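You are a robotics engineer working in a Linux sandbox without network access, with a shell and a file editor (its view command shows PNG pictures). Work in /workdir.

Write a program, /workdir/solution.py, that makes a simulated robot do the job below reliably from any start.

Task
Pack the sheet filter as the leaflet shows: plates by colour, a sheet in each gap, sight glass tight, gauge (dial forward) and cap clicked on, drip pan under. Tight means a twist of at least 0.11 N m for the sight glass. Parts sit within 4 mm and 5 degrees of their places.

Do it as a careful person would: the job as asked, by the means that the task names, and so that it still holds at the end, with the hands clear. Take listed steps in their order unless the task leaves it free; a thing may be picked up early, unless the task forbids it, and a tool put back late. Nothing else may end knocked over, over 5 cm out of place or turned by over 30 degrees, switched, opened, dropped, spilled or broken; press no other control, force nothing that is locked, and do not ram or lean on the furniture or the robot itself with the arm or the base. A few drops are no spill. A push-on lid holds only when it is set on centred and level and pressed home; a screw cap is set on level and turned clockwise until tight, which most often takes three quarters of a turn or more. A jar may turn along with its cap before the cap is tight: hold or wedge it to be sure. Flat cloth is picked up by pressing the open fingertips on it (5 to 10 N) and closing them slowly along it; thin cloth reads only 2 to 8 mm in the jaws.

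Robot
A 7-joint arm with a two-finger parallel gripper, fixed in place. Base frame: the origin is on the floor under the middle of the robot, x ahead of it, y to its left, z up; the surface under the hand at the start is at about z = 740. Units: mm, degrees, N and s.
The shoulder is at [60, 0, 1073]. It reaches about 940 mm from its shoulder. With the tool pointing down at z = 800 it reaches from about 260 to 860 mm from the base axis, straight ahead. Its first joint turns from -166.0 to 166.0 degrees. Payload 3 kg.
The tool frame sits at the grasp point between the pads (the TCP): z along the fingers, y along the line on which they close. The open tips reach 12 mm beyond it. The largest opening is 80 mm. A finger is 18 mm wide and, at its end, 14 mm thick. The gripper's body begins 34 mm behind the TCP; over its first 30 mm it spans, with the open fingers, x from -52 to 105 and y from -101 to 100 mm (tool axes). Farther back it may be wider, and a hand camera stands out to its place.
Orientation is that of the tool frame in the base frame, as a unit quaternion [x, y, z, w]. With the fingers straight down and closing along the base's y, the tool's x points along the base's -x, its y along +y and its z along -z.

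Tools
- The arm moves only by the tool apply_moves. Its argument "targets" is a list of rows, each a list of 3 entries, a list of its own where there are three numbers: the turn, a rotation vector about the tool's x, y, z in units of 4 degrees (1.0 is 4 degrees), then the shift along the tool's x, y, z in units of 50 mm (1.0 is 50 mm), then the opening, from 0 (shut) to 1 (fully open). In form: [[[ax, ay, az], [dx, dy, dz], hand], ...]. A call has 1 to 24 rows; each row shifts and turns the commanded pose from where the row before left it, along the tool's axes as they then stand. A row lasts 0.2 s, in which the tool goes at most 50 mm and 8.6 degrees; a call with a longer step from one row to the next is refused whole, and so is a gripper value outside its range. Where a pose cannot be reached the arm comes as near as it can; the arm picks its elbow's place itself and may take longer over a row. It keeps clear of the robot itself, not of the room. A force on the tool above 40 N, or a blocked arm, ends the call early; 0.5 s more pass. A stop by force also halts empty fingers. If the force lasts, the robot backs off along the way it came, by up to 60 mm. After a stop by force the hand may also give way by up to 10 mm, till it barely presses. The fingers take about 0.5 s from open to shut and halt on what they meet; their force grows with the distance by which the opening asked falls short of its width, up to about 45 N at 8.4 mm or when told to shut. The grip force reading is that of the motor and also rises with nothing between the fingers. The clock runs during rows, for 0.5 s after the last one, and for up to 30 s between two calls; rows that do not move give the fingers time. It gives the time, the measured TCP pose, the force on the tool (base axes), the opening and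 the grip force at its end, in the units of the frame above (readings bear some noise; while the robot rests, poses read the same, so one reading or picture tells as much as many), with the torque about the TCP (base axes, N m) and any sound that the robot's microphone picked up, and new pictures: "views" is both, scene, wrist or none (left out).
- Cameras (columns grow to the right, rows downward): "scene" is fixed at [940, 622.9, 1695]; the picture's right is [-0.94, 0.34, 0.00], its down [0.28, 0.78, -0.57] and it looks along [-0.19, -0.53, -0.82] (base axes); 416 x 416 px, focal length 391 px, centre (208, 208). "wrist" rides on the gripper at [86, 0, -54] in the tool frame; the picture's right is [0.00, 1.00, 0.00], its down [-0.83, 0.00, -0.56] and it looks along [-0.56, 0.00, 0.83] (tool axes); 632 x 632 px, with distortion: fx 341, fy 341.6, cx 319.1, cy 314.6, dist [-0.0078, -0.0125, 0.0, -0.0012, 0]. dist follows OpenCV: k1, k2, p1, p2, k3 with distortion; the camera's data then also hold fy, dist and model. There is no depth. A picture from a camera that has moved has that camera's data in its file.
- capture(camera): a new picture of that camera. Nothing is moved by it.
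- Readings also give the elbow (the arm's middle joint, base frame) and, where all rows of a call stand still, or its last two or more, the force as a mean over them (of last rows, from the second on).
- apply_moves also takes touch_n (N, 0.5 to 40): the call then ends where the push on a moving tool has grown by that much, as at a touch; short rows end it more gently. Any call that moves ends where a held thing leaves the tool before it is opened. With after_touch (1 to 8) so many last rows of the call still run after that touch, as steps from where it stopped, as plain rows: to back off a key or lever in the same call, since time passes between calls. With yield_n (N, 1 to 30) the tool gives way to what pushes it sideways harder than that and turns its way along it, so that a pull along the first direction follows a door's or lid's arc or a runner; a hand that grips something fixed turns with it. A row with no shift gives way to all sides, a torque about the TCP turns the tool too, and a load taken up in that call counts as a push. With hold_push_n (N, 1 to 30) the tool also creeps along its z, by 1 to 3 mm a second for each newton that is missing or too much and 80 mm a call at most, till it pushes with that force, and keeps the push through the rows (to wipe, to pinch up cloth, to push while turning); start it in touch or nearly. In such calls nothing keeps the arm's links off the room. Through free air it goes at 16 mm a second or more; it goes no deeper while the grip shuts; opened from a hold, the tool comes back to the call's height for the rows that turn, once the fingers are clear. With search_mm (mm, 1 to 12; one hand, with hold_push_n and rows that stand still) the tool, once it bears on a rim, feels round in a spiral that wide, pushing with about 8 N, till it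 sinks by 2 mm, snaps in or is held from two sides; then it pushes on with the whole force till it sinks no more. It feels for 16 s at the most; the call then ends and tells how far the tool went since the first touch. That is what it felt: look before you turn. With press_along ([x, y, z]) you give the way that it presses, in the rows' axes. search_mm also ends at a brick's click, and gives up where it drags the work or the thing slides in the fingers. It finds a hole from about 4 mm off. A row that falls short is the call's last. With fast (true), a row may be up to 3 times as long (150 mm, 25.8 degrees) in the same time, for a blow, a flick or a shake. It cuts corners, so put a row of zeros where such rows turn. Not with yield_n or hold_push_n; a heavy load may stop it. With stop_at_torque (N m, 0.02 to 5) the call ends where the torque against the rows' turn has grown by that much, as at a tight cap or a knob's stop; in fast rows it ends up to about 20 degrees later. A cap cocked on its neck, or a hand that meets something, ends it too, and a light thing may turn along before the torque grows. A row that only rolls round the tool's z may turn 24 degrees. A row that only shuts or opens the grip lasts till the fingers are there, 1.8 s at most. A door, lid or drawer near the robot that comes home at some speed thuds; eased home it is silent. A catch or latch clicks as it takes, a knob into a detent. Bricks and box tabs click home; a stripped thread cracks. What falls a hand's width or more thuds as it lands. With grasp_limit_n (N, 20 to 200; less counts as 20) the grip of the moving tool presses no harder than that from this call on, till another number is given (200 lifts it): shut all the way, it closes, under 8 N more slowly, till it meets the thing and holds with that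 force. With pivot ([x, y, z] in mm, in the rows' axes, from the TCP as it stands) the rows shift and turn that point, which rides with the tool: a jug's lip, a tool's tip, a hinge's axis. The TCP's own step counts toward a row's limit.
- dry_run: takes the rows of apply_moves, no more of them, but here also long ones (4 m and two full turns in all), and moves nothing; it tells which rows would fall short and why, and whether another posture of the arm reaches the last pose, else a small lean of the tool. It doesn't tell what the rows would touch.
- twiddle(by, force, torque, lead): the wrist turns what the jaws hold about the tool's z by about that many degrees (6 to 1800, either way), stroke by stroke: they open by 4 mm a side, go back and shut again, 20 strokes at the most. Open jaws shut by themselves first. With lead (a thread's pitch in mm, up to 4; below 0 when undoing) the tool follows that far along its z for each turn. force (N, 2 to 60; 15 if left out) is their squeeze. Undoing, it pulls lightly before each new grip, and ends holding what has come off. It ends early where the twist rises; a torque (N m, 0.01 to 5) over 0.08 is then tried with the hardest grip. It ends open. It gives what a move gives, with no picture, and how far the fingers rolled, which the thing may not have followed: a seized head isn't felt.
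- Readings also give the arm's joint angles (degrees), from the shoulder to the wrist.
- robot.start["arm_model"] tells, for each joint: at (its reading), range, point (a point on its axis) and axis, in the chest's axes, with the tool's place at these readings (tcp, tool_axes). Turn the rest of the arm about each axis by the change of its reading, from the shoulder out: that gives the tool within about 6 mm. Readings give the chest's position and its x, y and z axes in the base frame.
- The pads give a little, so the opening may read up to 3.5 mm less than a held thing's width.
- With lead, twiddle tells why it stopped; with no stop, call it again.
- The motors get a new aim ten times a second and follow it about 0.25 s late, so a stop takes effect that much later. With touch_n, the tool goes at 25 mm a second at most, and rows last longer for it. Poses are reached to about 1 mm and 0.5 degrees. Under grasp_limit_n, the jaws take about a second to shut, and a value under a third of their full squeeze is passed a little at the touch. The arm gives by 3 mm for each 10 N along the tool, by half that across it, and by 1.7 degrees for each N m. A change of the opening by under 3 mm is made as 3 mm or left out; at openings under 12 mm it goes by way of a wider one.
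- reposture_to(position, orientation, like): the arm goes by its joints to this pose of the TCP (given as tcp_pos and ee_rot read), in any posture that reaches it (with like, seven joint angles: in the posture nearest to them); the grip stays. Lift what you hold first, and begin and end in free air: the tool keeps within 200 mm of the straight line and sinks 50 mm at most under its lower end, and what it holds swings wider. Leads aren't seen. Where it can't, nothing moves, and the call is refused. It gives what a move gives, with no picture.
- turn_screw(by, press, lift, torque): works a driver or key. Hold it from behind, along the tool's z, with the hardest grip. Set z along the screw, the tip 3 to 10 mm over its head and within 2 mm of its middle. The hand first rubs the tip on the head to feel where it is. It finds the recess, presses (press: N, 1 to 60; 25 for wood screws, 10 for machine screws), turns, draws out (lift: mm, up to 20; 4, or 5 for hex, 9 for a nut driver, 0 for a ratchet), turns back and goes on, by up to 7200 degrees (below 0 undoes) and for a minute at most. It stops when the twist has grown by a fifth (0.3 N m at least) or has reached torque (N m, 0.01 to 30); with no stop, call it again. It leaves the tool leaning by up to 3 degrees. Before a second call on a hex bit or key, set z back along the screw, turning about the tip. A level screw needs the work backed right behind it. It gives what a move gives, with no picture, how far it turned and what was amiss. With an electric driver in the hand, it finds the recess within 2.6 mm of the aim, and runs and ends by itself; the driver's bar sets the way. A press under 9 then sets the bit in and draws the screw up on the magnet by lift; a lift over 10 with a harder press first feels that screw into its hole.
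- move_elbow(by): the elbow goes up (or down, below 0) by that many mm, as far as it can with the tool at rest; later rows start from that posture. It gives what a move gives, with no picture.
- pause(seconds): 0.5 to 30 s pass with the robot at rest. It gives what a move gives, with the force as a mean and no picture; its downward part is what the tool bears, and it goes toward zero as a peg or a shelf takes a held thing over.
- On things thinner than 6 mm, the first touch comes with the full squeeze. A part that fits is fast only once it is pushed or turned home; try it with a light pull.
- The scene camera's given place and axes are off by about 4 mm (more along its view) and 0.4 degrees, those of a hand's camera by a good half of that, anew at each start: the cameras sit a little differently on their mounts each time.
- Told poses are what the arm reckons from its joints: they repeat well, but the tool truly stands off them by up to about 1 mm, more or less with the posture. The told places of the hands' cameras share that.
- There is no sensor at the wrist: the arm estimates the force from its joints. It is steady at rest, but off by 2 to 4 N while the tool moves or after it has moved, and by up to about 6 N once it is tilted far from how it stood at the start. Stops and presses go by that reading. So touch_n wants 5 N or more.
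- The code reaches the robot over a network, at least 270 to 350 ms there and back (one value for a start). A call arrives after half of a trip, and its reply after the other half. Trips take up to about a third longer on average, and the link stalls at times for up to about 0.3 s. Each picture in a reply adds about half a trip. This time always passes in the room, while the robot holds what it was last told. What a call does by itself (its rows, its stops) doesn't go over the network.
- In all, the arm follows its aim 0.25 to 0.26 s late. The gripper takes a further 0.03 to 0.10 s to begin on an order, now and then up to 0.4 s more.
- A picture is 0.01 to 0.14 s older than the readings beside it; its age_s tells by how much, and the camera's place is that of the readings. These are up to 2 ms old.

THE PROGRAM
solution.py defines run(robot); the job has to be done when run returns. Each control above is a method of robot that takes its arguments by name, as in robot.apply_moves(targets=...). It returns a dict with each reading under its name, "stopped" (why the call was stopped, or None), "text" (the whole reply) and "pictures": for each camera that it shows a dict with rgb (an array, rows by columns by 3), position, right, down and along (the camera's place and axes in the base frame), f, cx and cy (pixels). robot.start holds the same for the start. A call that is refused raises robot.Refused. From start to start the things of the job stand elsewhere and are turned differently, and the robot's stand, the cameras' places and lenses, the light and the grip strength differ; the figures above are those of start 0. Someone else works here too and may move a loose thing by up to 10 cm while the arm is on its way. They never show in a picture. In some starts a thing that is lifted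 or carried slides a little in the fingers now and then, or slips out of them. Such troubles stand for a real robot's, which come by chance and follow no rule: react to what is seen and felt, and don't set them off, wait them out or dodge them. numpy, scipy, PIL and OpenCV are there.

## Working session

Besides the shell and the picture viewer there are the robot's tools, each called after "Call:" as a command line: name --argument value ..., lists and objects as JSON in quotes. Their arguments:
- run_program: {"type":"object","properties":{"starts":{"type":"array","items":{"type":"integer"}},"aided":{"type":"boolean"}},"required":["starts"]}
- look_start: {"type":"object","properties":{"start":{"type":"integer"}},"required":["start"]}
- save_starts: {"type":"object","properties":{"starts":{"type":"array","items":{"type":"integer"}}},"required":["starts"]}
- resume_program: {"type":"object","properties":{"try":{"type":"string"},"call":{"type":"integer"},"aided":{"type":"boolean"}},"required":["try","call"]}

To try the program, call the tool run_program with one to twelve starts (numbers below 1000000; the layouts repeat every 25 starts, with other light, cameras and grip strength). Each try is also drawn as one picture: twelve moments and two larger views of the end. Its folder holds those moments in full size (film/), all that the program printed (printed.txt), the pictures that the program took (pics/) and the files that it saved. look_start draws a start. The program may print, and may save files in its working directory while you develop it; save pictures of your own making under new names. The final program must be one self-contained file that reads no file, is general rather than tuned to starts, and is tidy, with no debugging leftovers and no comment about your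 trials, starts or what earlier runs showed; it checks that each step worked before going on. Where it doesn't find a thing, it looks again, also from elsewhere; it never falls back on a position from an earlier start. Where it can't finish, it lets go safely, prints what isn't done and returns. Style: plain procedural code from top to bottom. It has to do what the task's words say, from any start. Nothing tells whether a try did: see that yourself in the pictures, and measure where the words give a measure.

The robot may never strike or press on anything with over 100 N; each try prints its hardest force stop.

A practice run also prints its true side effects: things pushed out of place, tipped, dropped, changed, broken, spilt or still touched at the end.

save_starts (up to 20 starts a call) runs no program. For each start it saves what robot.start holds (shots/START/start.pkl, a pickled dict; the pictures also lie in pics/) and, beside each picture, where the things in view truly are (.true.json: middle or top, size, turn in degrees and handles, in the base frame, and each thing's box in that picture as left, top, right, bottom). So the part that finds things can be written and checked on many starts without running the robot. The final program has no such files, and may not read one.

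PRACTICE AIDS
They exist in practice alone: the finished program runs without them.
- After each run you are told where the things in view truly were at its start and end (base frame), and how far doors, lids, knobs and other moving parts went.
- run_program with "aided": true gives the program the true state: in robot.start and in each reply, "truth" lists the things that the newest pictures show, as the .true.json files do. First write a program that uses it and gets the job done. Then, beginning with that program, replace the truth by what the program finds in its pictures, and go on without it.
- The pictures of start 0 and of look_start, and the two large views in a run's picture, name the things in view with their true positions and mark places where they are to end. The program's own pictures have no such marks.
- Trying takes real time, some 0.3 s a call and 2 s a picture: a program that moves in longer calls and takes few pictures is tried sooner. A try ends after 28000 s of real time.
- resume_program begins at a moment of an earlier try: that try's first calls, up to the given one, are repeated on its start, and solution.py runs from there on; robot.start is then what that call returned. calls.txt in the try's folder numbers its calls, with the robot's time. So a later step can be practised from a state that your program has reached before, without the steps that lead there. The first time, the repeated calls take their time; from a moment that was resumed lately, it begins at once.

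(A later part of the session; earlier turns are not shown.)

View /workdir/view/m_scene0.png

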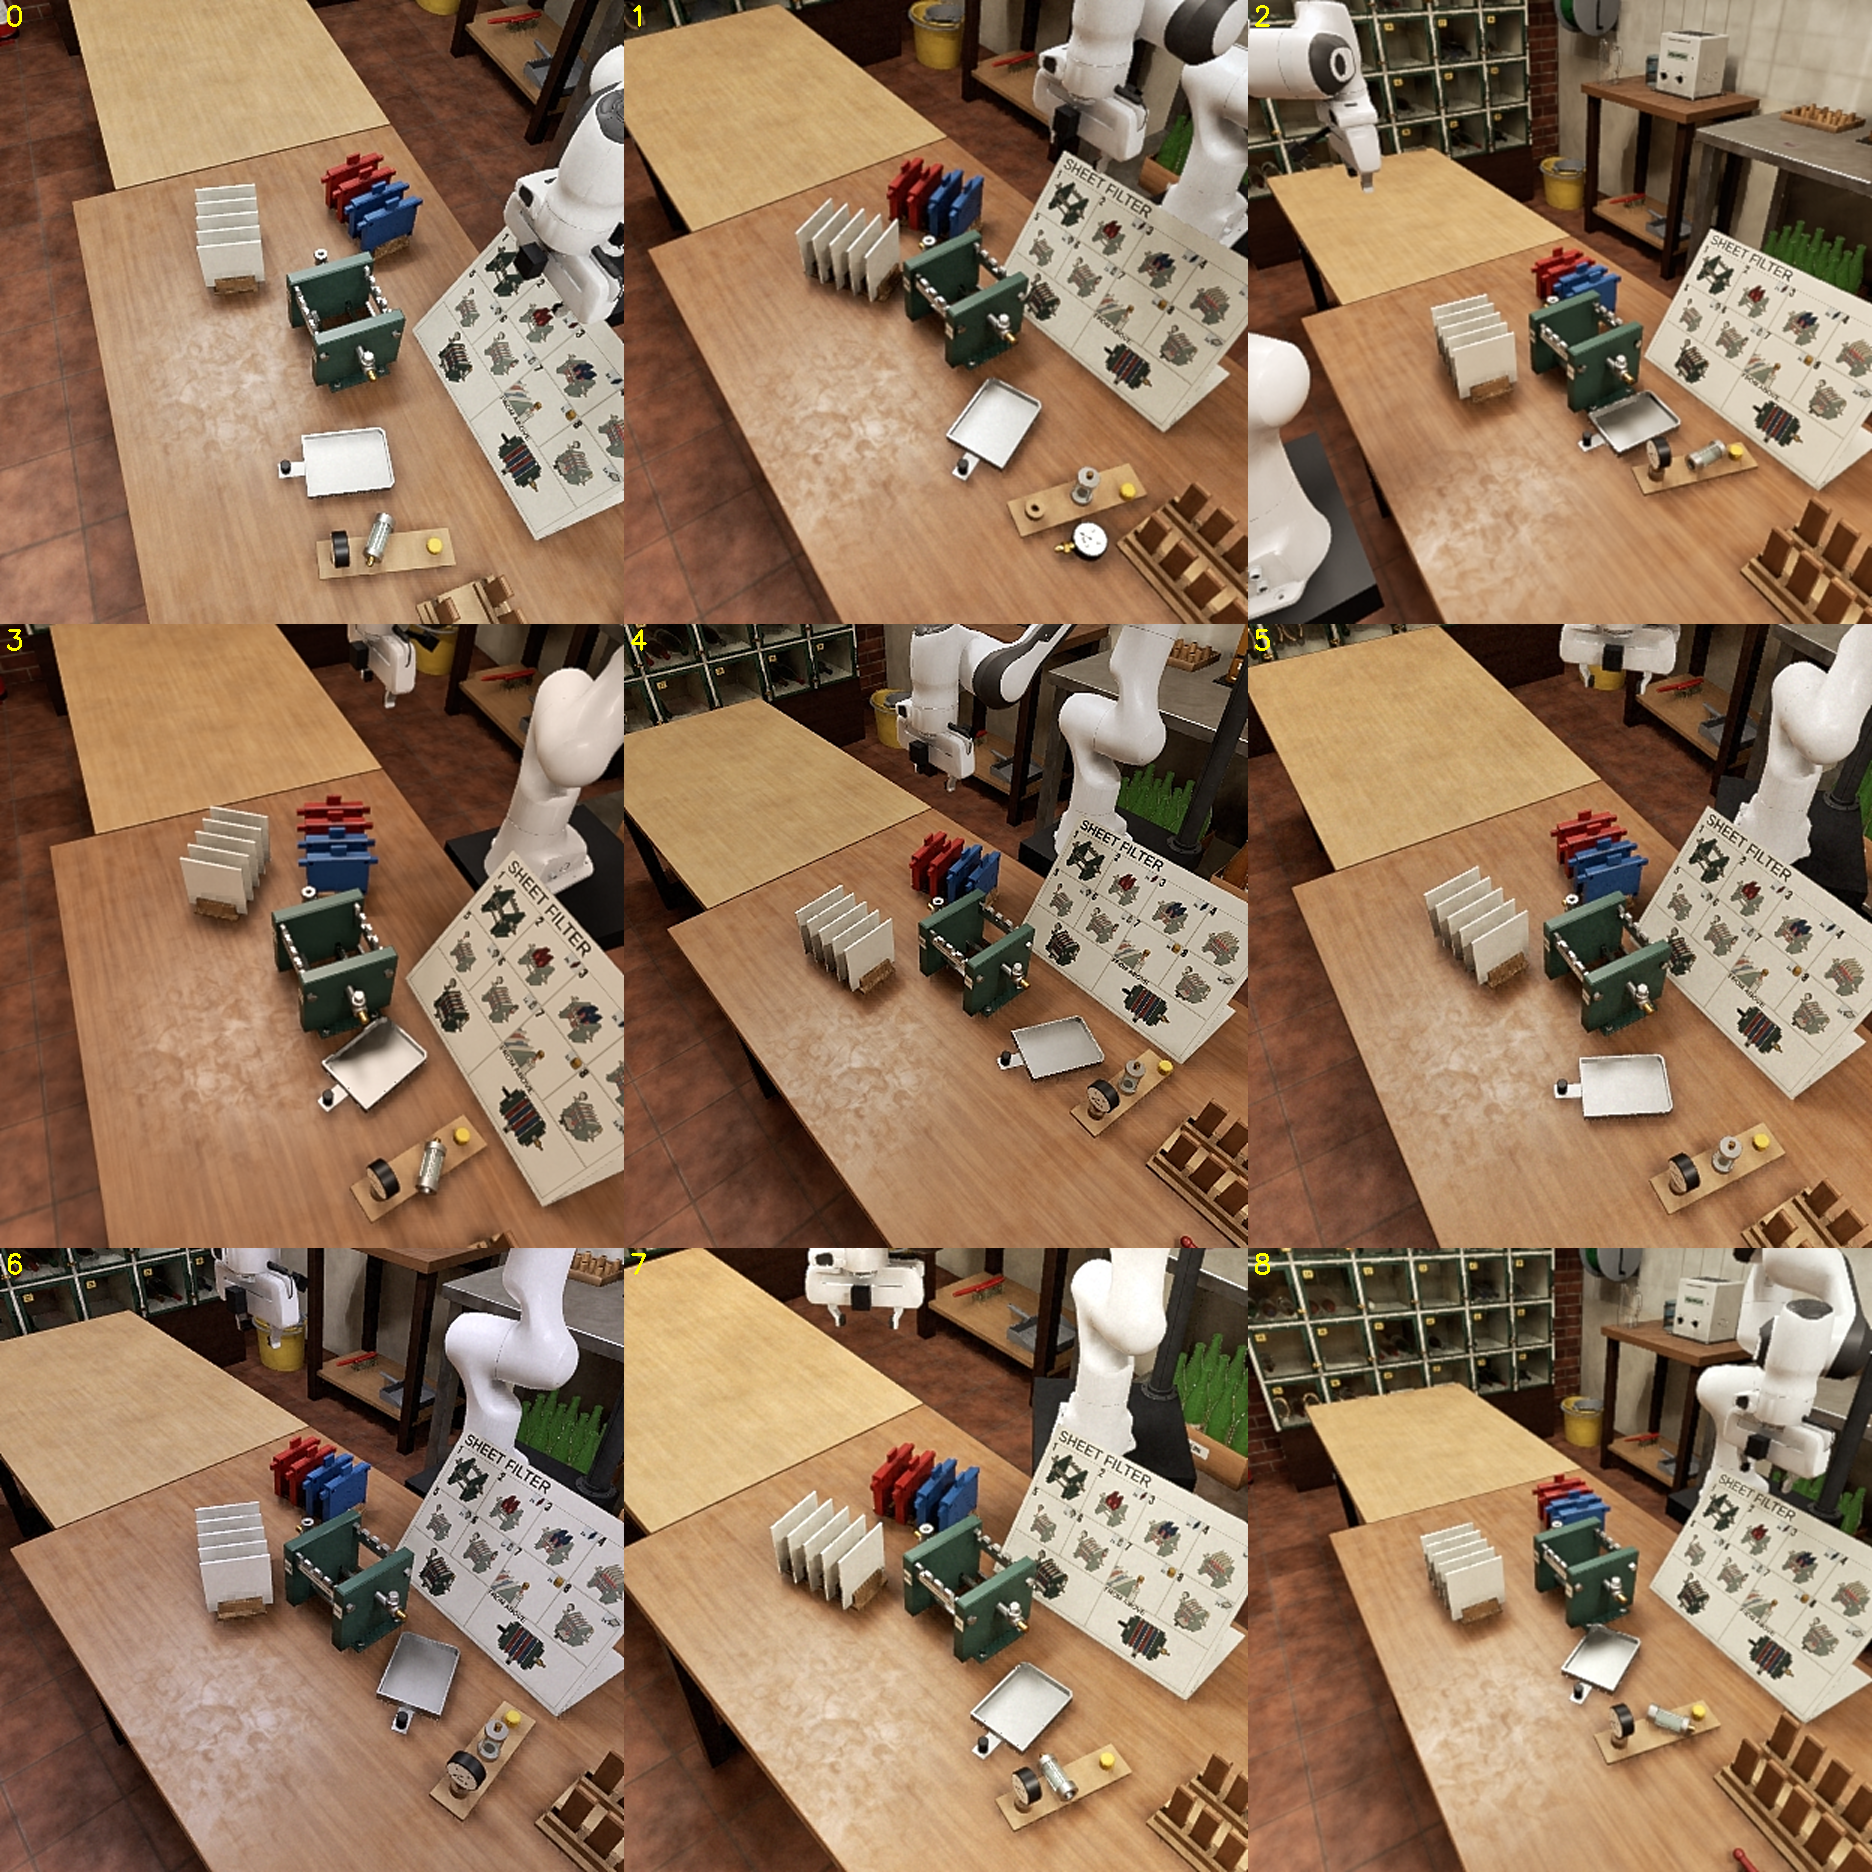

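View /workdir/view/m_scene1.png

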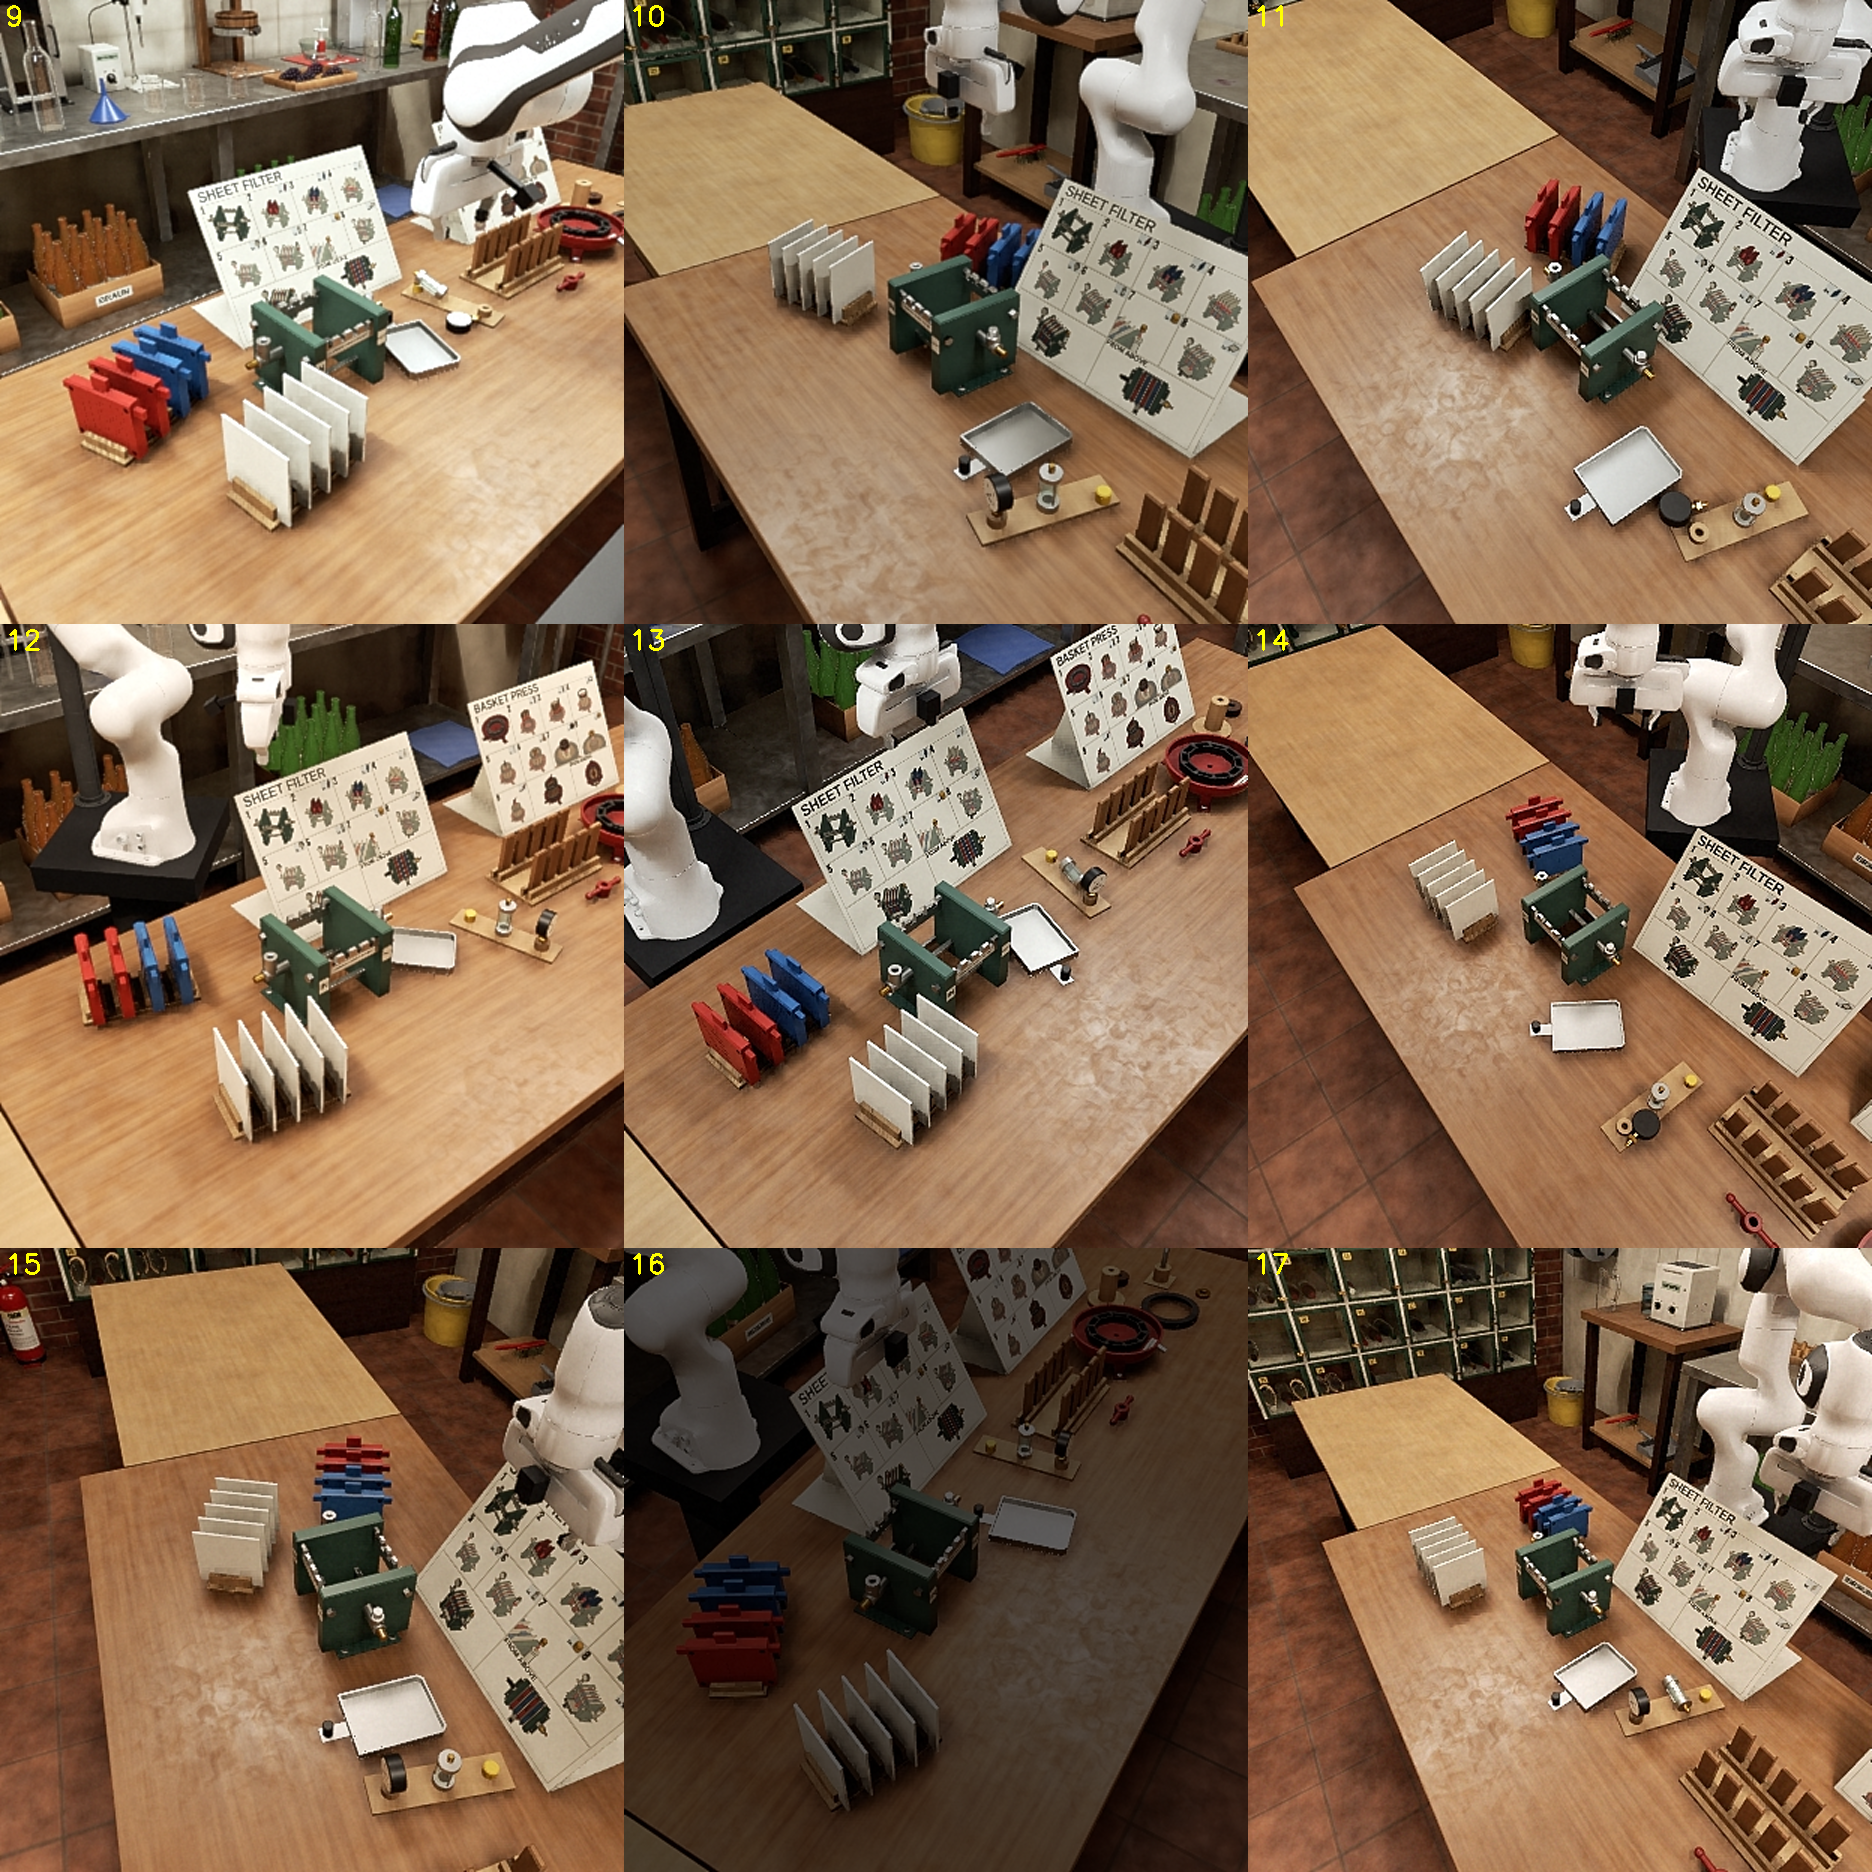

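```bash
cd /workdir; cat > dev/lib.py <<'EOF'
import numpy as np, pickle, os
from scipy.spatial.transform import Rotation as Rot
class Arm:
    def __init__(s, robot):
        s.r=robot; s.last=robot.start; s.hand=min(1.0,robot.start['grip_width']/80); s.n=0
        s.sync()
    def sync(s):
        s.p=np.array(s.last['tcp_pos'],float); s.R=Rot.from_quat(s.last['ee_rot']).as_matrix()
    def rows(s,p,R,hand,step=45,turn=8,p0=None,R0=None):
        p0=s.p if p0 is None else p0; R0=s.R if R0 is None else R0
        rv=Rot.from_matrix(R0.T@R).as_rotvec(degrees=True)
        n=max(1,int(np.ceil(max(np.linalg.norm(p-p0)/step,np.linalg.norm(rv)/turn))))
        out=[];Rk=R0
        for k in range(n):
            out.append([list(rv/n/4),list(Rk.T@(p-p0)/n/50),hand]); Rk=Rk@Rot.from_rotvec(rv/n,degrees=True).as_matrix()
        return out
    def go(s,p=None,R=None,hand=None,step=45,turn=8,views=None,still=0,**kw):
        p=s.p if p is None else np.array(p,float); R=s.R if R is None else R
        if hand is not None: s.hand=hand
        rows=s.rows(p,R,s.hand,step,turn)+[[[0,0,0],[0,0,0],s.hand]]*still
        while rows:
            k=dict(kw)
            if views and len(rows)<=24: k['views']=views
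            s.last=s.r.apply_moves(targets=rows[:24],**k); rows=rows[24:]
            if s.last['stopped']: print('STOP',s.last['stopped']); break
        s.sync()
        e=s.p-p; print('go',np.round(p,1),'err',np.round(e,1),np.round(Rot.from_matrix(s.R@R.T).as_rotvec(degrees=True),2),'F',s.last['ft_force'],'w',s.last['grip_width'],'q',s.last['joint angles'])
        return s.last
    def snap(s,name,cam='wrist'):
        r=s.r.capture(camera=cam); pic=dict(r['pictures'][cam]); pic['tcp']=s.p.copy(); pic['Rt']=s.R.copy(); pic['truth']=r.get('truth')
        pickle.dump(pic,open(name+'.pkl','wb')); return pic
CAM=np.array([86,0,-54.]); CR=np.array([[0,1,0],[-.829,0,-.559],[-.559,0,.829]]).T
def down(yaw):
    # tool z down, camera looks towards azimuth yaw
    c,s=np.cos(np.radians(yaw)),np.sin(np.radians(yaw))
    return np.array([[-c,-s,0],[-s,c,0],[0,0,-1.]]).T
def view(target,dist,az,el):
    # camera looks at the target towards azimuth az, el degrees below the horizon
    R=down(az)@Rot.from_euler('y',-(56-el),degrees=True).as_matrix()
    al=R@CR[:,2]; c=np.array(target,float)-dist*al
    return c-R@CAM,R
EOF
cat > solution.py <<'EOF'
import sys,os
sys.path.insert(0,'/workdir/dev')
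from lib import *
def run(robot):
    print(os.getcwd(), sys.version)
    print(robot.start.get('truth'))
    a=Arm(robot)
    a.go([550,0,1150],down(0))
    a.snap('a0')
    p,R=view([930,-150,880],380,0,35); a.go(p,R); r=a.snap('a1'); print(r['truth'])
    print(a.last['text'])
    for i,(y,z) in enumerate([(-40,930),(-150,930),(-260,930),(-260,850),(-150,850)]):
        p,R=view([930,y,z],260,0,35); a.go(p,R); a.snap(f'b{i}')
    a.go([600,50,1100],down(0)); a.snap('a2')
EOF
```

```text
(no output)
```

Call:
run_program --starts '[2]' --aided true

```text
start 2: the program ran to its end; ended at 20 s after 16 calls; force stops 0; side effects: none; picture: runs/004_start2/film.png
truly, at the start (base frame, mm): inlet plate middle [793.0, 357.0, 813.0], turned -90.0 degrees; outlet plate middle [794.0, 257.0, 813.0], turned -90.0 degrees; inlet plate middle [793.0, 307.0, 813.0], turned -90.0 degrees; outlet plate middle [794.0, 207.0, 813.0], turned -90.0 degrees; filter sheet middle [496.0, 279.0, 810.0], turned -98.0 degrees; filter sheet middle [491.0, 242.0, 810.0], turned -98.0 degrees; filter sheet middle [486.0, 204.0, 810.0], turned -98.0 degrees; filter sheet middle [481.0, 166.0, 810.0], turned -98.0 degrees; filter sheet middle [476.0, 129.0, 810.0], turned -98.0 degrees; drip pan middle [636.0, -99.0, 755.0], turned -95.0 degrees; pressure gauge middle [607.0, -215.0, 790.0], turned -108.0 degrees; sight glass middle [701.0, -240.0, 764.0], turned -13.0 degrees; vent cap middle [747.0, -261.0, 757.0], turned -108.0 degrees; sheet holder middle [486.0, 204.0, 757.0], turned -98.0 degrees
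truly, at the end (base frame, mm): inlet plate middle [793.0, 357.0, 813.0], turned -90.0 degrees; outlet plate middle [794.0, 257.0, 813.0], turned -90.0 degrees; inlet plate middle [793.0, 307.0, 813.0], turned -90.0 degrees; outlet plate middle [794.0, 207.0, 813.0], turned -90.0 degrees; filter sheet middle [496.0, 279.0, 810.0], turned -98.0 degrees; filter sheet middle [491.0, 242.0, 810.0], turned -98.0 degrees; filter sheet middle [486.0, 204.0, 810.0], turned -98.0 degrees; filter sheet middle [481.0, 166.0, 810.0], turned -98.0 degrees; filter sheet middle [476.0, 129.0, 810.0], turned -98.0 degrees; drip pan middle [636.0, -99.0, 755.0], turned -95.0 degrees; pressure gauge middle [607.0, -215.0, 790.0], turned -108.0 degrees; sight glass middle [701.0, -240.0, 764.0], turned -13.0 degrees; vent cap middle [747.0, -261.0, 757.0], turned -108.0 degrees; sheet holder middle [486.0, 204.0, 757.0], turned -98.0 degrees
10.0], 'size': [4.0, 120.0, 120.0], 'yaw': -98.0, 'tilt': 0, 'foot_top_z': [750.0, 870.0]}, {'name': 'filter sheet', 'centre': [476.0, 129.0, 810.0], 'size': [4.0, 120.0, 120.0], 'yaw': -98.0, 'tilt': 0, 'foot_top_z': [750.0, 870.0]}, {'name': 'drip pan', 'centre': [636.0, -99.0, 755.0], 'size': [104.0, 186.0, 30.0], 'yaw': -95.0, 'tilt': 0, 'foot_top_z': [740.0, 770.0]}, {'name': 'pressure gauge', 'centre': [607.0, -215.0, 790.0], 'size': [50.0, 22.0, 77.0], 'yaw': -108.0, 'tilt': 0, 'foot_top_z': [752.0, 829.0]}, {'name': 'sight glass', 'centre': [701.0, -240.0, 764.0], 'size': [32.0, 32.0, 78.0], 'yaw': -13.0, 'tilt': 90, 'foot_top_z': [748.0, 780.0]}, {'name': 'vent cap', 'centre': [747.0, -261.0, 757.0], 'size': [22.0, 22.0, 19.0], 'yaw': -108.0, 'tilt': 0, 'foot_top_z': [748.0, 767.0]}, {'name': 'leaflet', 'centre': [902.0, -171.0, 873.0], 'size':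 [420.0, 193.0, 265.0], 'yaw': -90.0, 'tilt': 0, 'foot_top_z': [740.0, 1005.0]}, {'name': 'fittings board', 'centre': [676.0, -237.0, 752.0], 'size': [56.0, 210.0, 24.0], 'yaw': -108.0, 'tilt': 0, 'foot_top_z': [740.0, 764.0]}, {'name': 'oak stave', 'centre': [698.0, -431.0, 800.0], 'size': [28.0, 10.0, 100.0], 'yaw': -90.0, 'tilt': 0, 'foot_top_z': [750.0, 850.0]}]
t: 5.2
tcp_pos: [717.9, -150.4, 1080.2]
ee_rot: [0.002, 0.983, -0.001, 0.181]
ft_force: [-0.7, -0.3, 1.0]
wrist_torque: [-0.05, -0.06, -0.05]
grip_width: 80.0
grasp_force: 0.1
joint angles: [22.5, 15.4, -38.8, 107.3, 21.6, 41.8, -27.2]
elbow: [214.1, 8.0, 1361.2]
joints allow a turn about the tool's z of: [160.0, -190.0]
chest position: [-0.1, -0.0, 1073.1]
chest axes: [[1.0, -0.0001, 0.0001], [0.0001, 1.0, 0.0], [-0.0001, 0.0, 1.0]]
go [ 816.7  -40.  1059.5] err [ 0.8  0.4 -0. ] [-0.11  0.02 -0.02] F [0.1, 0.9, 0.7] w 80.0 q [23.0, 31.9, -32.6, 87.1, 24.3, 45.9, -16.5]
go [ 816.7 -150.  1059.5] err [ 0.3  1.  -0.6] [ 0.07 -0.09  0.25] F [0.7, 1.4, 0.0] w 80.0 q [11.4, 34.2, -30.3, 82.5, 28.0, 48.8, -26.8]
go [ 816.7 -260.  1059.5] err [0.1 0.5 0.3] [-0.13 -0.2   0.09] F [-1.3, 1.3, -0.4] w 80.0 q [-0.1, 41.0, -29.8, 70.9, 32.4, 55.1, -35.1]
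go [ 816.7 -260.   979.5] err [-0.9 -1.3  0.4] [-0.13 -0.2   0.09] F [-0.2, -0.2, 1.6] w 80.0 q [-1.0, 44.7, -26.7, 76.0, 34.9, 46.4, -38.4]
go [ 816.7 -150.   979.5] err [0.5 0.4 0.2] [ 0.13  0.15 -0.09] F [1.3, -0.1, 0.1] w 80.0 q [11.4, 39.4, -29.2, 86.0, 33.1, 41.5, -30.5]
go [ 600.   50. 1100.] err [0.5 0.3 0.6] [-0.23 -0.23 -0.23] F [-0.1, 0.4, -0.6] w 80.0 q [40.2, -2.6, -34.3, 116.7, -1.8, 65.2, 6.8]
```

```bash
cd /workdir; ls -R runs/004_start2 | head -60; head -c 600 runs/004_start2/printed.txt; cat runs/004_start2/calls.txt | cut -c1-200
cat > dev/mont.py <<'EOF'
import sys,pickle,cv2,numpy as np
# usage: mont.py out cols size files...
out,cols,sz=sys.argv[1],int(sys.argv[2]),int(sys.argv[3])
ims=[]
for f in sys.argv[4:]:
    im=pickle.load(open(f,'rb'))['rgb'][:,:,::-1] if f.endswith('pkl') else cv2.imread(f)
    im=cv2.resize(np.ascontiguousarray(im),(sz,sz*im.shape[0]//im.shape[1]),interpolation=cv2.INTER_CUBIC if sz>im.shape[1] else cv2.INTER_AREA)
    cv2.putText(im,'/'.join(f.split('/')[-3:])[-34:],(3,14),0,0.45,(0,255,255),1); ims.append(im)
while len(ims)%cols: ims.append(ims[0]*0)
cv2.imwrite(out,np.vstack([np.hstack(ims[i:i+cols]) for i in range(0,len(ims),cols)]))
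EOF
```

```text
runs/004_start2:
a0.pkl
a1.pkl
a2.pkl
b0.pkl
b1.pkl
b2.pkl
b3.pkl
b4.pkl
calls.txt
film
film.png
pics
printed.txt
solution.py

runs/004_start2/film:
00_0s.png
01_0s.png
02_5s.png
03_5s.png
04_5s.png
05_12s.png
06_12s.png
07_19s.png
08_19s.png
09_19s.png
10_20s.png
11_20s.png

runs/004_start2/pics:
000_scene.json
000_scene.png
000_wrist.json
000_wrist.png
002_wrist.json
002_wrist.png
005_wrist.json
005_wrist.png
007_wrist.json
007_wrist.png
009_wrist.json
009_wrist.png
012_wrist.json
012_wrist.png
014_wrist.json
014_wrist.png
016_wrist.json
016_wrist.png
019_wrist.json
019_wrist.png
/workdir/runs/004_start2 3.13.15 (main, Aug  5 2026, 12:25:43) [GCC 15.3.0]
[{'name': 'inlet plate', 'centre': [793.0, 357.0, 813.0], 'size': [20.0, 152.0, 126.0], 'yaw': -90.0, 'tilt': 0, 'foot_top_z': [750.0, 876.0]}, {'name': 'outlet plate', 'centre': [794.0, 257.0, 813.0], 'size': [20.0, 152.0, 126.0], 'yaw': -90.0, 'tilt': 0, 'foot_top_z': [750.0, 876.0]}, {'name': 'inlet plate', 'centre': [793.0, 307.0, 813.0], 'size': [20.0, 152.0, 126.0], 'yaw': -90.0, 'tilt': 0, 'foot_top_z': [750.0, 876.0]}, {'name': 'outlet plate', 'centre': [794.0, 207.0, 813.0], 'size': [20.0, 152.0, 126.0], 'yaw'1 2.7 s apply_moves
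2 3.0 s capture
3 5.2 s apply_moves
4 5.4 s capture
5 7.2 s apply_moves
6 7.5 s capture
7 9.1 s apply_moves
8 9.3 s capture
9 11.6 s apply_moves
10 11.9 s capture
11 14.1 s apply_moves
12 14.5 s capture
13 16.2 s apply_moves
14 16.6 s capture
15 19.2 s apply_moves
16 19.5 s capture
```

View /workdir/runs/004_start2/film.png

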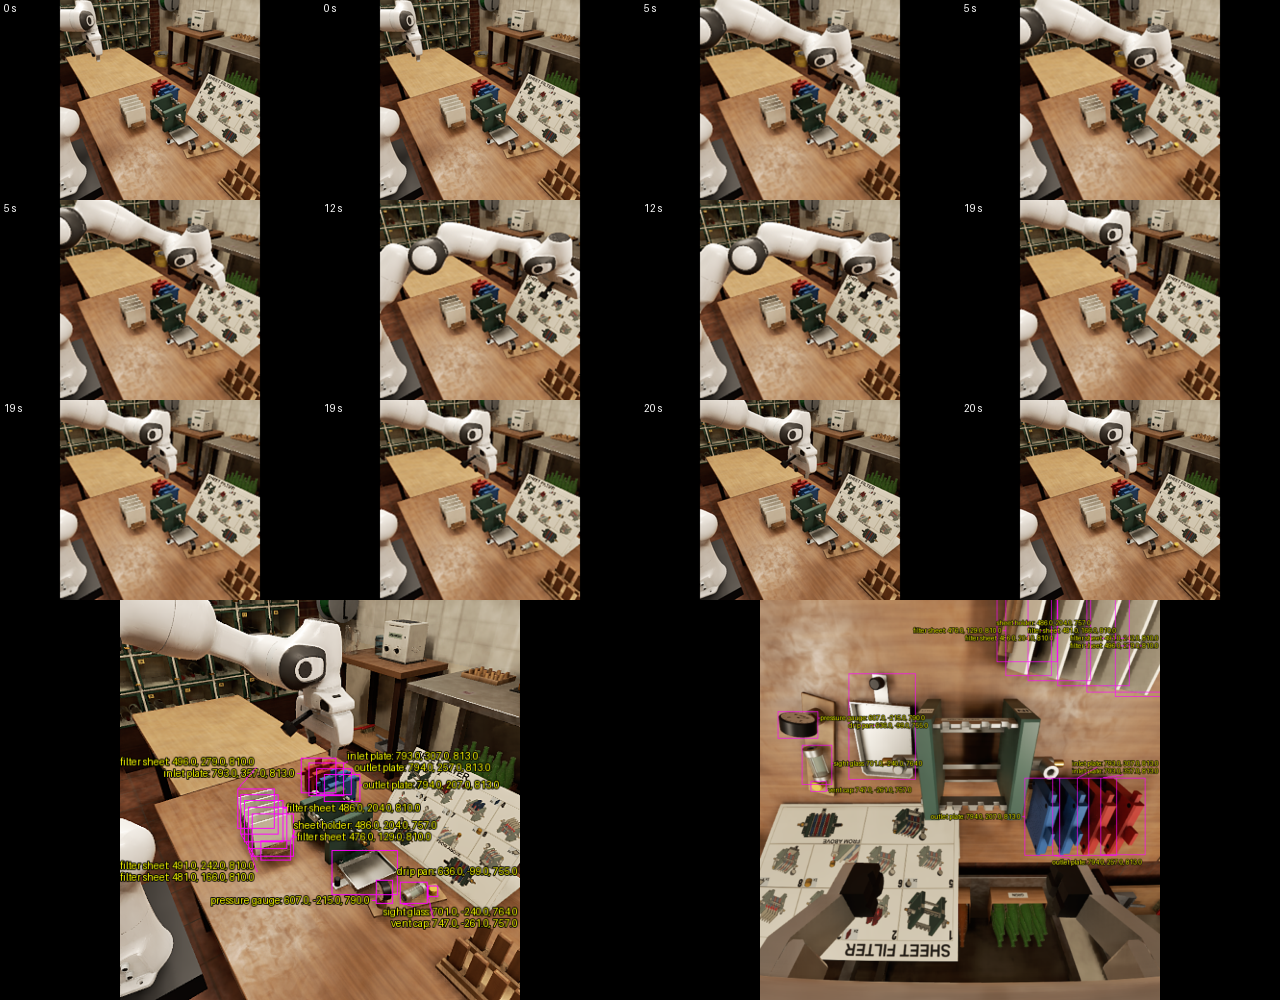

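```bash
cd /workdir; python3 -c "
import pickle,cv2,numpy as np
ims=[pickle.load(open(f'runs/004_start2/{n}.pkl','rb'))['rgb'][::-1,::-1,::-1] for n in ['b0','b2','b4','b3']]
ims=[cv2.resize(np.ascontiguousarray(i[120:]),None,fx=1.4,fy=1.4,interpolation=cv2.INTER_CUBIC) for i in ims]
cv2.imwrite('view/t.png',np.vstack([np.hstack(ims[:2]),np.hstack(ims[2:])]))"
```

```text
(no output)
```

View /workdir/view/t.png

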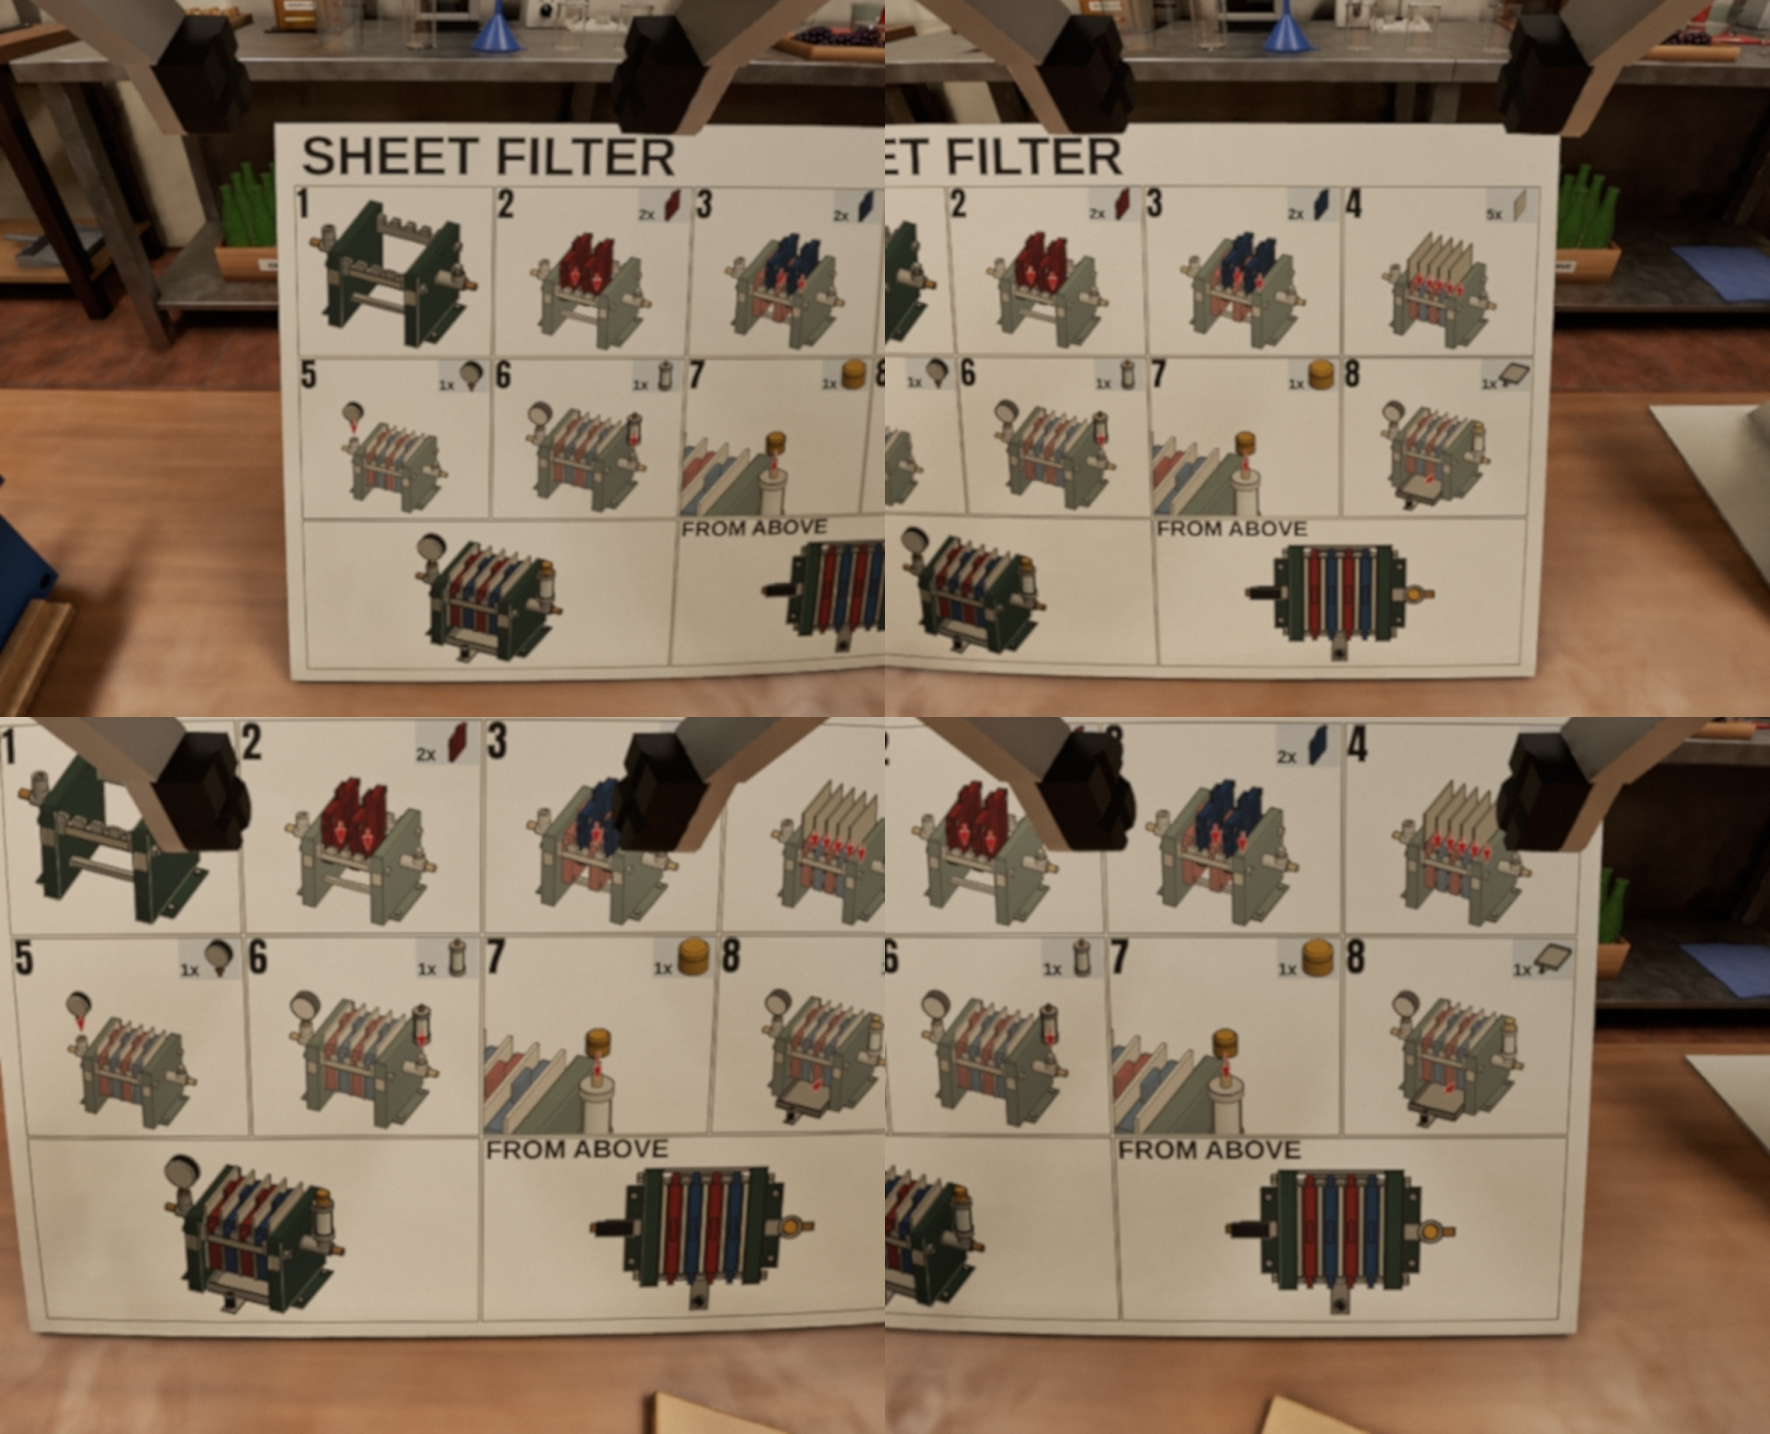

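```bash
cd /workdir; cat > solution.py <<'EOF'
import sys,os
sys.path.insert(0,'/workdir/dev')
from lib import *
def run(robot):
    a=Arm(robot)
    a.go([550,0,1150],down(0))
    F=np.array([710,50,850.])
    k=0
    for (t,d,az,el) in [(F,300,0,56),(F,260,0,89),(F+[0,0,-30],330,0,25),(F+[0,110,0],220,0,56),(F+[0,110,0],220,-60,56),(F+[0,110,0],200,-90,85),(F+[0,-110,0],220,0,56),(F+[0,-110,0],220,60,56),(F+[0,-110,0],200,90,85),(F,260,90,60),(F,260,-90,60),
        ([793,280,850],250,0,60),([793,280,850],260,-70,56),([486,204,850],260,0,70),([640,-99,760],260,0,70),([660,-230,770],220,0,60),([660,-230,770],220,-60,60)]:
        p,R=view(t,d,az,el)
        a.go([a.p[0],a.p[1],max(a.p[2],1020)]); a.go([p[0],p[1],max(p[2],1020)],R); a.go(p,R); a.snap(f'f{k}'); k+=1
    a.go([600,50,1100],down(0))
EOF
```

```text
(no output)
```

Call:
run_program --starts '[2]'

```text
start 2: the program ran to its end; ended at 83 s after 70 calls; force stops 0; side effects: none; picture: runs/005_start2/film.png
truly, at the start (base frame, mm): inlet plate middle [793.0, 357.0, 813.0], turned -90.0 degrees; outlet plate middle [794.0, 257.0, 813.0], turned -90.0 degrees; inlet plate middle [793.0, 307.0, 813.0], turned -90.0 degrees; outlet plate middle [794.0, 207.0, 813.0], turned -90.0 degrees; filter sheet middle [496.0, 279.0, 810.0], turned -98.0 degrees; filter sheet middle [491.0, 242.0, 810.0], turned -98.0 degrees; filter sheet middle [486.0, 204.0, 810.0], turned -98.0 degrees; filter sheet middle [481.0, 166.0, 810.0], turned -98.0 degrees; filter sheet middle [476.0, 129.0, 810.0], turned -98.0 degrees; drip pan middle [636.0, -99.0, 755.0], turned -95.0 degrees; pressure gauge middle [607.0, -215.0, 790.0], turned -108.0 degrees; sight glass middle [701.0, -240.0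, 764.0], turned -13.0 degrees; vent cap middle [747.0, -261.0, 757.0], turned -108.0 degrees; sheet holder middle [486.0, 204.0, 757.0], turned -98.0 degrees
truly, at the end (base frame, mm): outlet plate middle [794.0, 257.0, 813.0], turned -90.0 degrees; outlet plate middle [794.0, 207.0, 813.0], turned -90.0 degrees; filter sheet middle [496.0, 279.0, 810.0], turned -98.0 degrees; filter sheet middle [491.0, 242.0, 810.0], turned -98.0 degrees; filter sheet middle [486.0, 204.0, 810.0], turned -98.0 degrees; filter sheet middle [481.0, 166.0, 810.0], turned -98.0 degrees; filter sheet middle [476.0, 129.0, 810.0], turned -98.0 degrees; drip pan middle [636.0, -99.0, 755.0], turned -95.0 degrees; pressure gauge middle [607.0, -215.0, 790.0], turned -108.0 degrees; sight glass middle [701.0, -240.0, 764.0], turned -13.0 degrees; vent cap middle [747.0, -261.0, 757.0], turned -108.0 degrees; plate holder middle [793.0, 282.0, 753.0], turned -90.0 degrees; sheet holder middle [486.0, 204.0, 757.0], turned -98.0 degrees; leaflet middle [902.0, -171.0, 873.0], turned -90.0 degrees; fittings board middle [676.0, -237.0, 752.0], turned -108.0 degrees
3.5] [   0.28    0.   -106.04] F [0.3, 0.8, 0.3] w 80.0 q [-47.7, 92.9, 110.8, 93.4, -89.8, 107.1, -208.5]
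go [ 709.7   89.7 1020.1] err [0. 0. 0.] [0. 0. 0.] F [0.2, 0.7, 0.3] w 80.0 q [-47.7, 92.9, 110.8, 93.4, -89.8, 107.1, -208.5]
go [ 772.7  335.8 1020. ] err [ -63.3 -244.7    0.4] [  4.27  -0.   -36.01] F [-0.4, -0.5, 1.1] w 80.0 q [-47.6, 92.9, 110.7, 93.5, -89.7, 107.1, -208.4]
go [ 772.7  335.8 1011.5] err [ -62.8 -243.9    8.7] [  4.26  -0.   -35.35] F [-0.7, 0.6, -0.1] w 80.0 q [-47.5, 92.8, 110.7, 93.3, -89.7, 107.0, -208.9]
go [ 709.9   91.9 1020.2] err [0. 0. 0.] [ 0.    0.01 -0.16] F [-0.7, 0.7, -0.2] w 80.0 q [-47.5, 92.8, 110.7, 93.3, -89.7, 107.0, -208.9]
go [ 467.5  204.  1021.1] err [ 242.4 -112.1   -0.9] [  -8.92   -7.01 -105.26] F [-0.7, 0.7, -0.1] w 80.0 q [-47.5, 92.8, 110.7, 93.3, -89.7, 107.0, -208.9]
go [ 467.5  204.  1021.1] err [ 242.4 -112.1   -0.9] [  -8.92   -7.01 -105.26] F [-0.7, 0.7, -0.1] w 80.0 q [-47.5, 92.8, 110.7, 93.3, -89.7, 107.0, -208.9]
go [ 709.9   91.9 1020.2] err [0. 0. 0.] [0. 0. 0.] F [-0.7, 0.7, -0.2] w 80.0 q [-47.5, 92.8, 110.7, 93.3, -89.7, 107.0, -208.9]
go [ 621.5  -99.  1020. ] err [ 88.4 190.9   0.2] [  -8.92   -7.01 -105.26] F [-0.6, 0.7, -0.1] w 80.0 q [-47.5, 92.8, 110.7, 93.3, -89.7, 107.0, -208.9]
go [621.5 -99.  931.1] err [ 88.4 190.9  89.1] [  -8.92   -7.01 -105.26] F [-0.7, 0.7, -0.2] w 80.0 q [-47.5, 92.8, 110.7, 93.3, -89.7, 107.0, -208.9]
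go [ 709.9   91.9 1020.2] err [0. 0. 0.] [0. 0. 0.] F [-0.6, 0.7, -0.1] w 80.0 q [-47.5, 92.8, 110.7, 93.3, -89.7, 107.0, -208.9]
go [ 632.1 -230.  1020. ] err [7.780e+01 3.219e+02 2.000e-01] [ 2.9000e-01 -2.0000e-02 -1.0553e+02] F [-0.7, 0.7, -0.1] w 80.0 q [-47.5, 92.8, 110.7, 93.3, -89.7, 107.0, -208.9]
go [ 632.1 -230.   900.6] err [ 77.8 321.9 119.6] [ 2.9000e-01 -2.0000e-02 -1.0553e+02] F [-0.7, 0.7, -0.1] w 80.0 q [-47.5, 92.8, 110.7, 93.3, -89.7, 107.0, -208.9]
go [ 709.9   91.9 1020.2] err [0. 0. 0.] [0. 0. 0.] F [-0.6, 0.7, -0.1] w 80.0 q [-47.5, 92.8, 110.7, 93.3, -89.7, 107.0, -208.9]
go [ 646.  -205.8 1020. ] err [6.390e+01 2.977e+02 2.000e-01] [  0.22  -0.14 -45.53] F [-0.6, 0.7, -0.2] w 80.0 q [-47.5, 92.8, 110.7, 93.3, -89.7, 107.0, -208.9]
go [ 646.  -205.8  900.6] err [ 63.9 297.7 119.6] [  0.22  -0.14 -45.53] F [-0.7, 0.7, -0.2] w 80.0 q [-47.5, 92.8, 110.7, 93.3, -89.7, 107.0, -208.9]
go [ 600.   50. 1100.] err [109.9  41.9 -79.8] [   3.98    2.78 -105.47] F [-0.6, 0.6, -0.1] w 80.0 q [-47.5, 92.8, 110.7, 93.3, -89.7, 107.0, -208.9]
```

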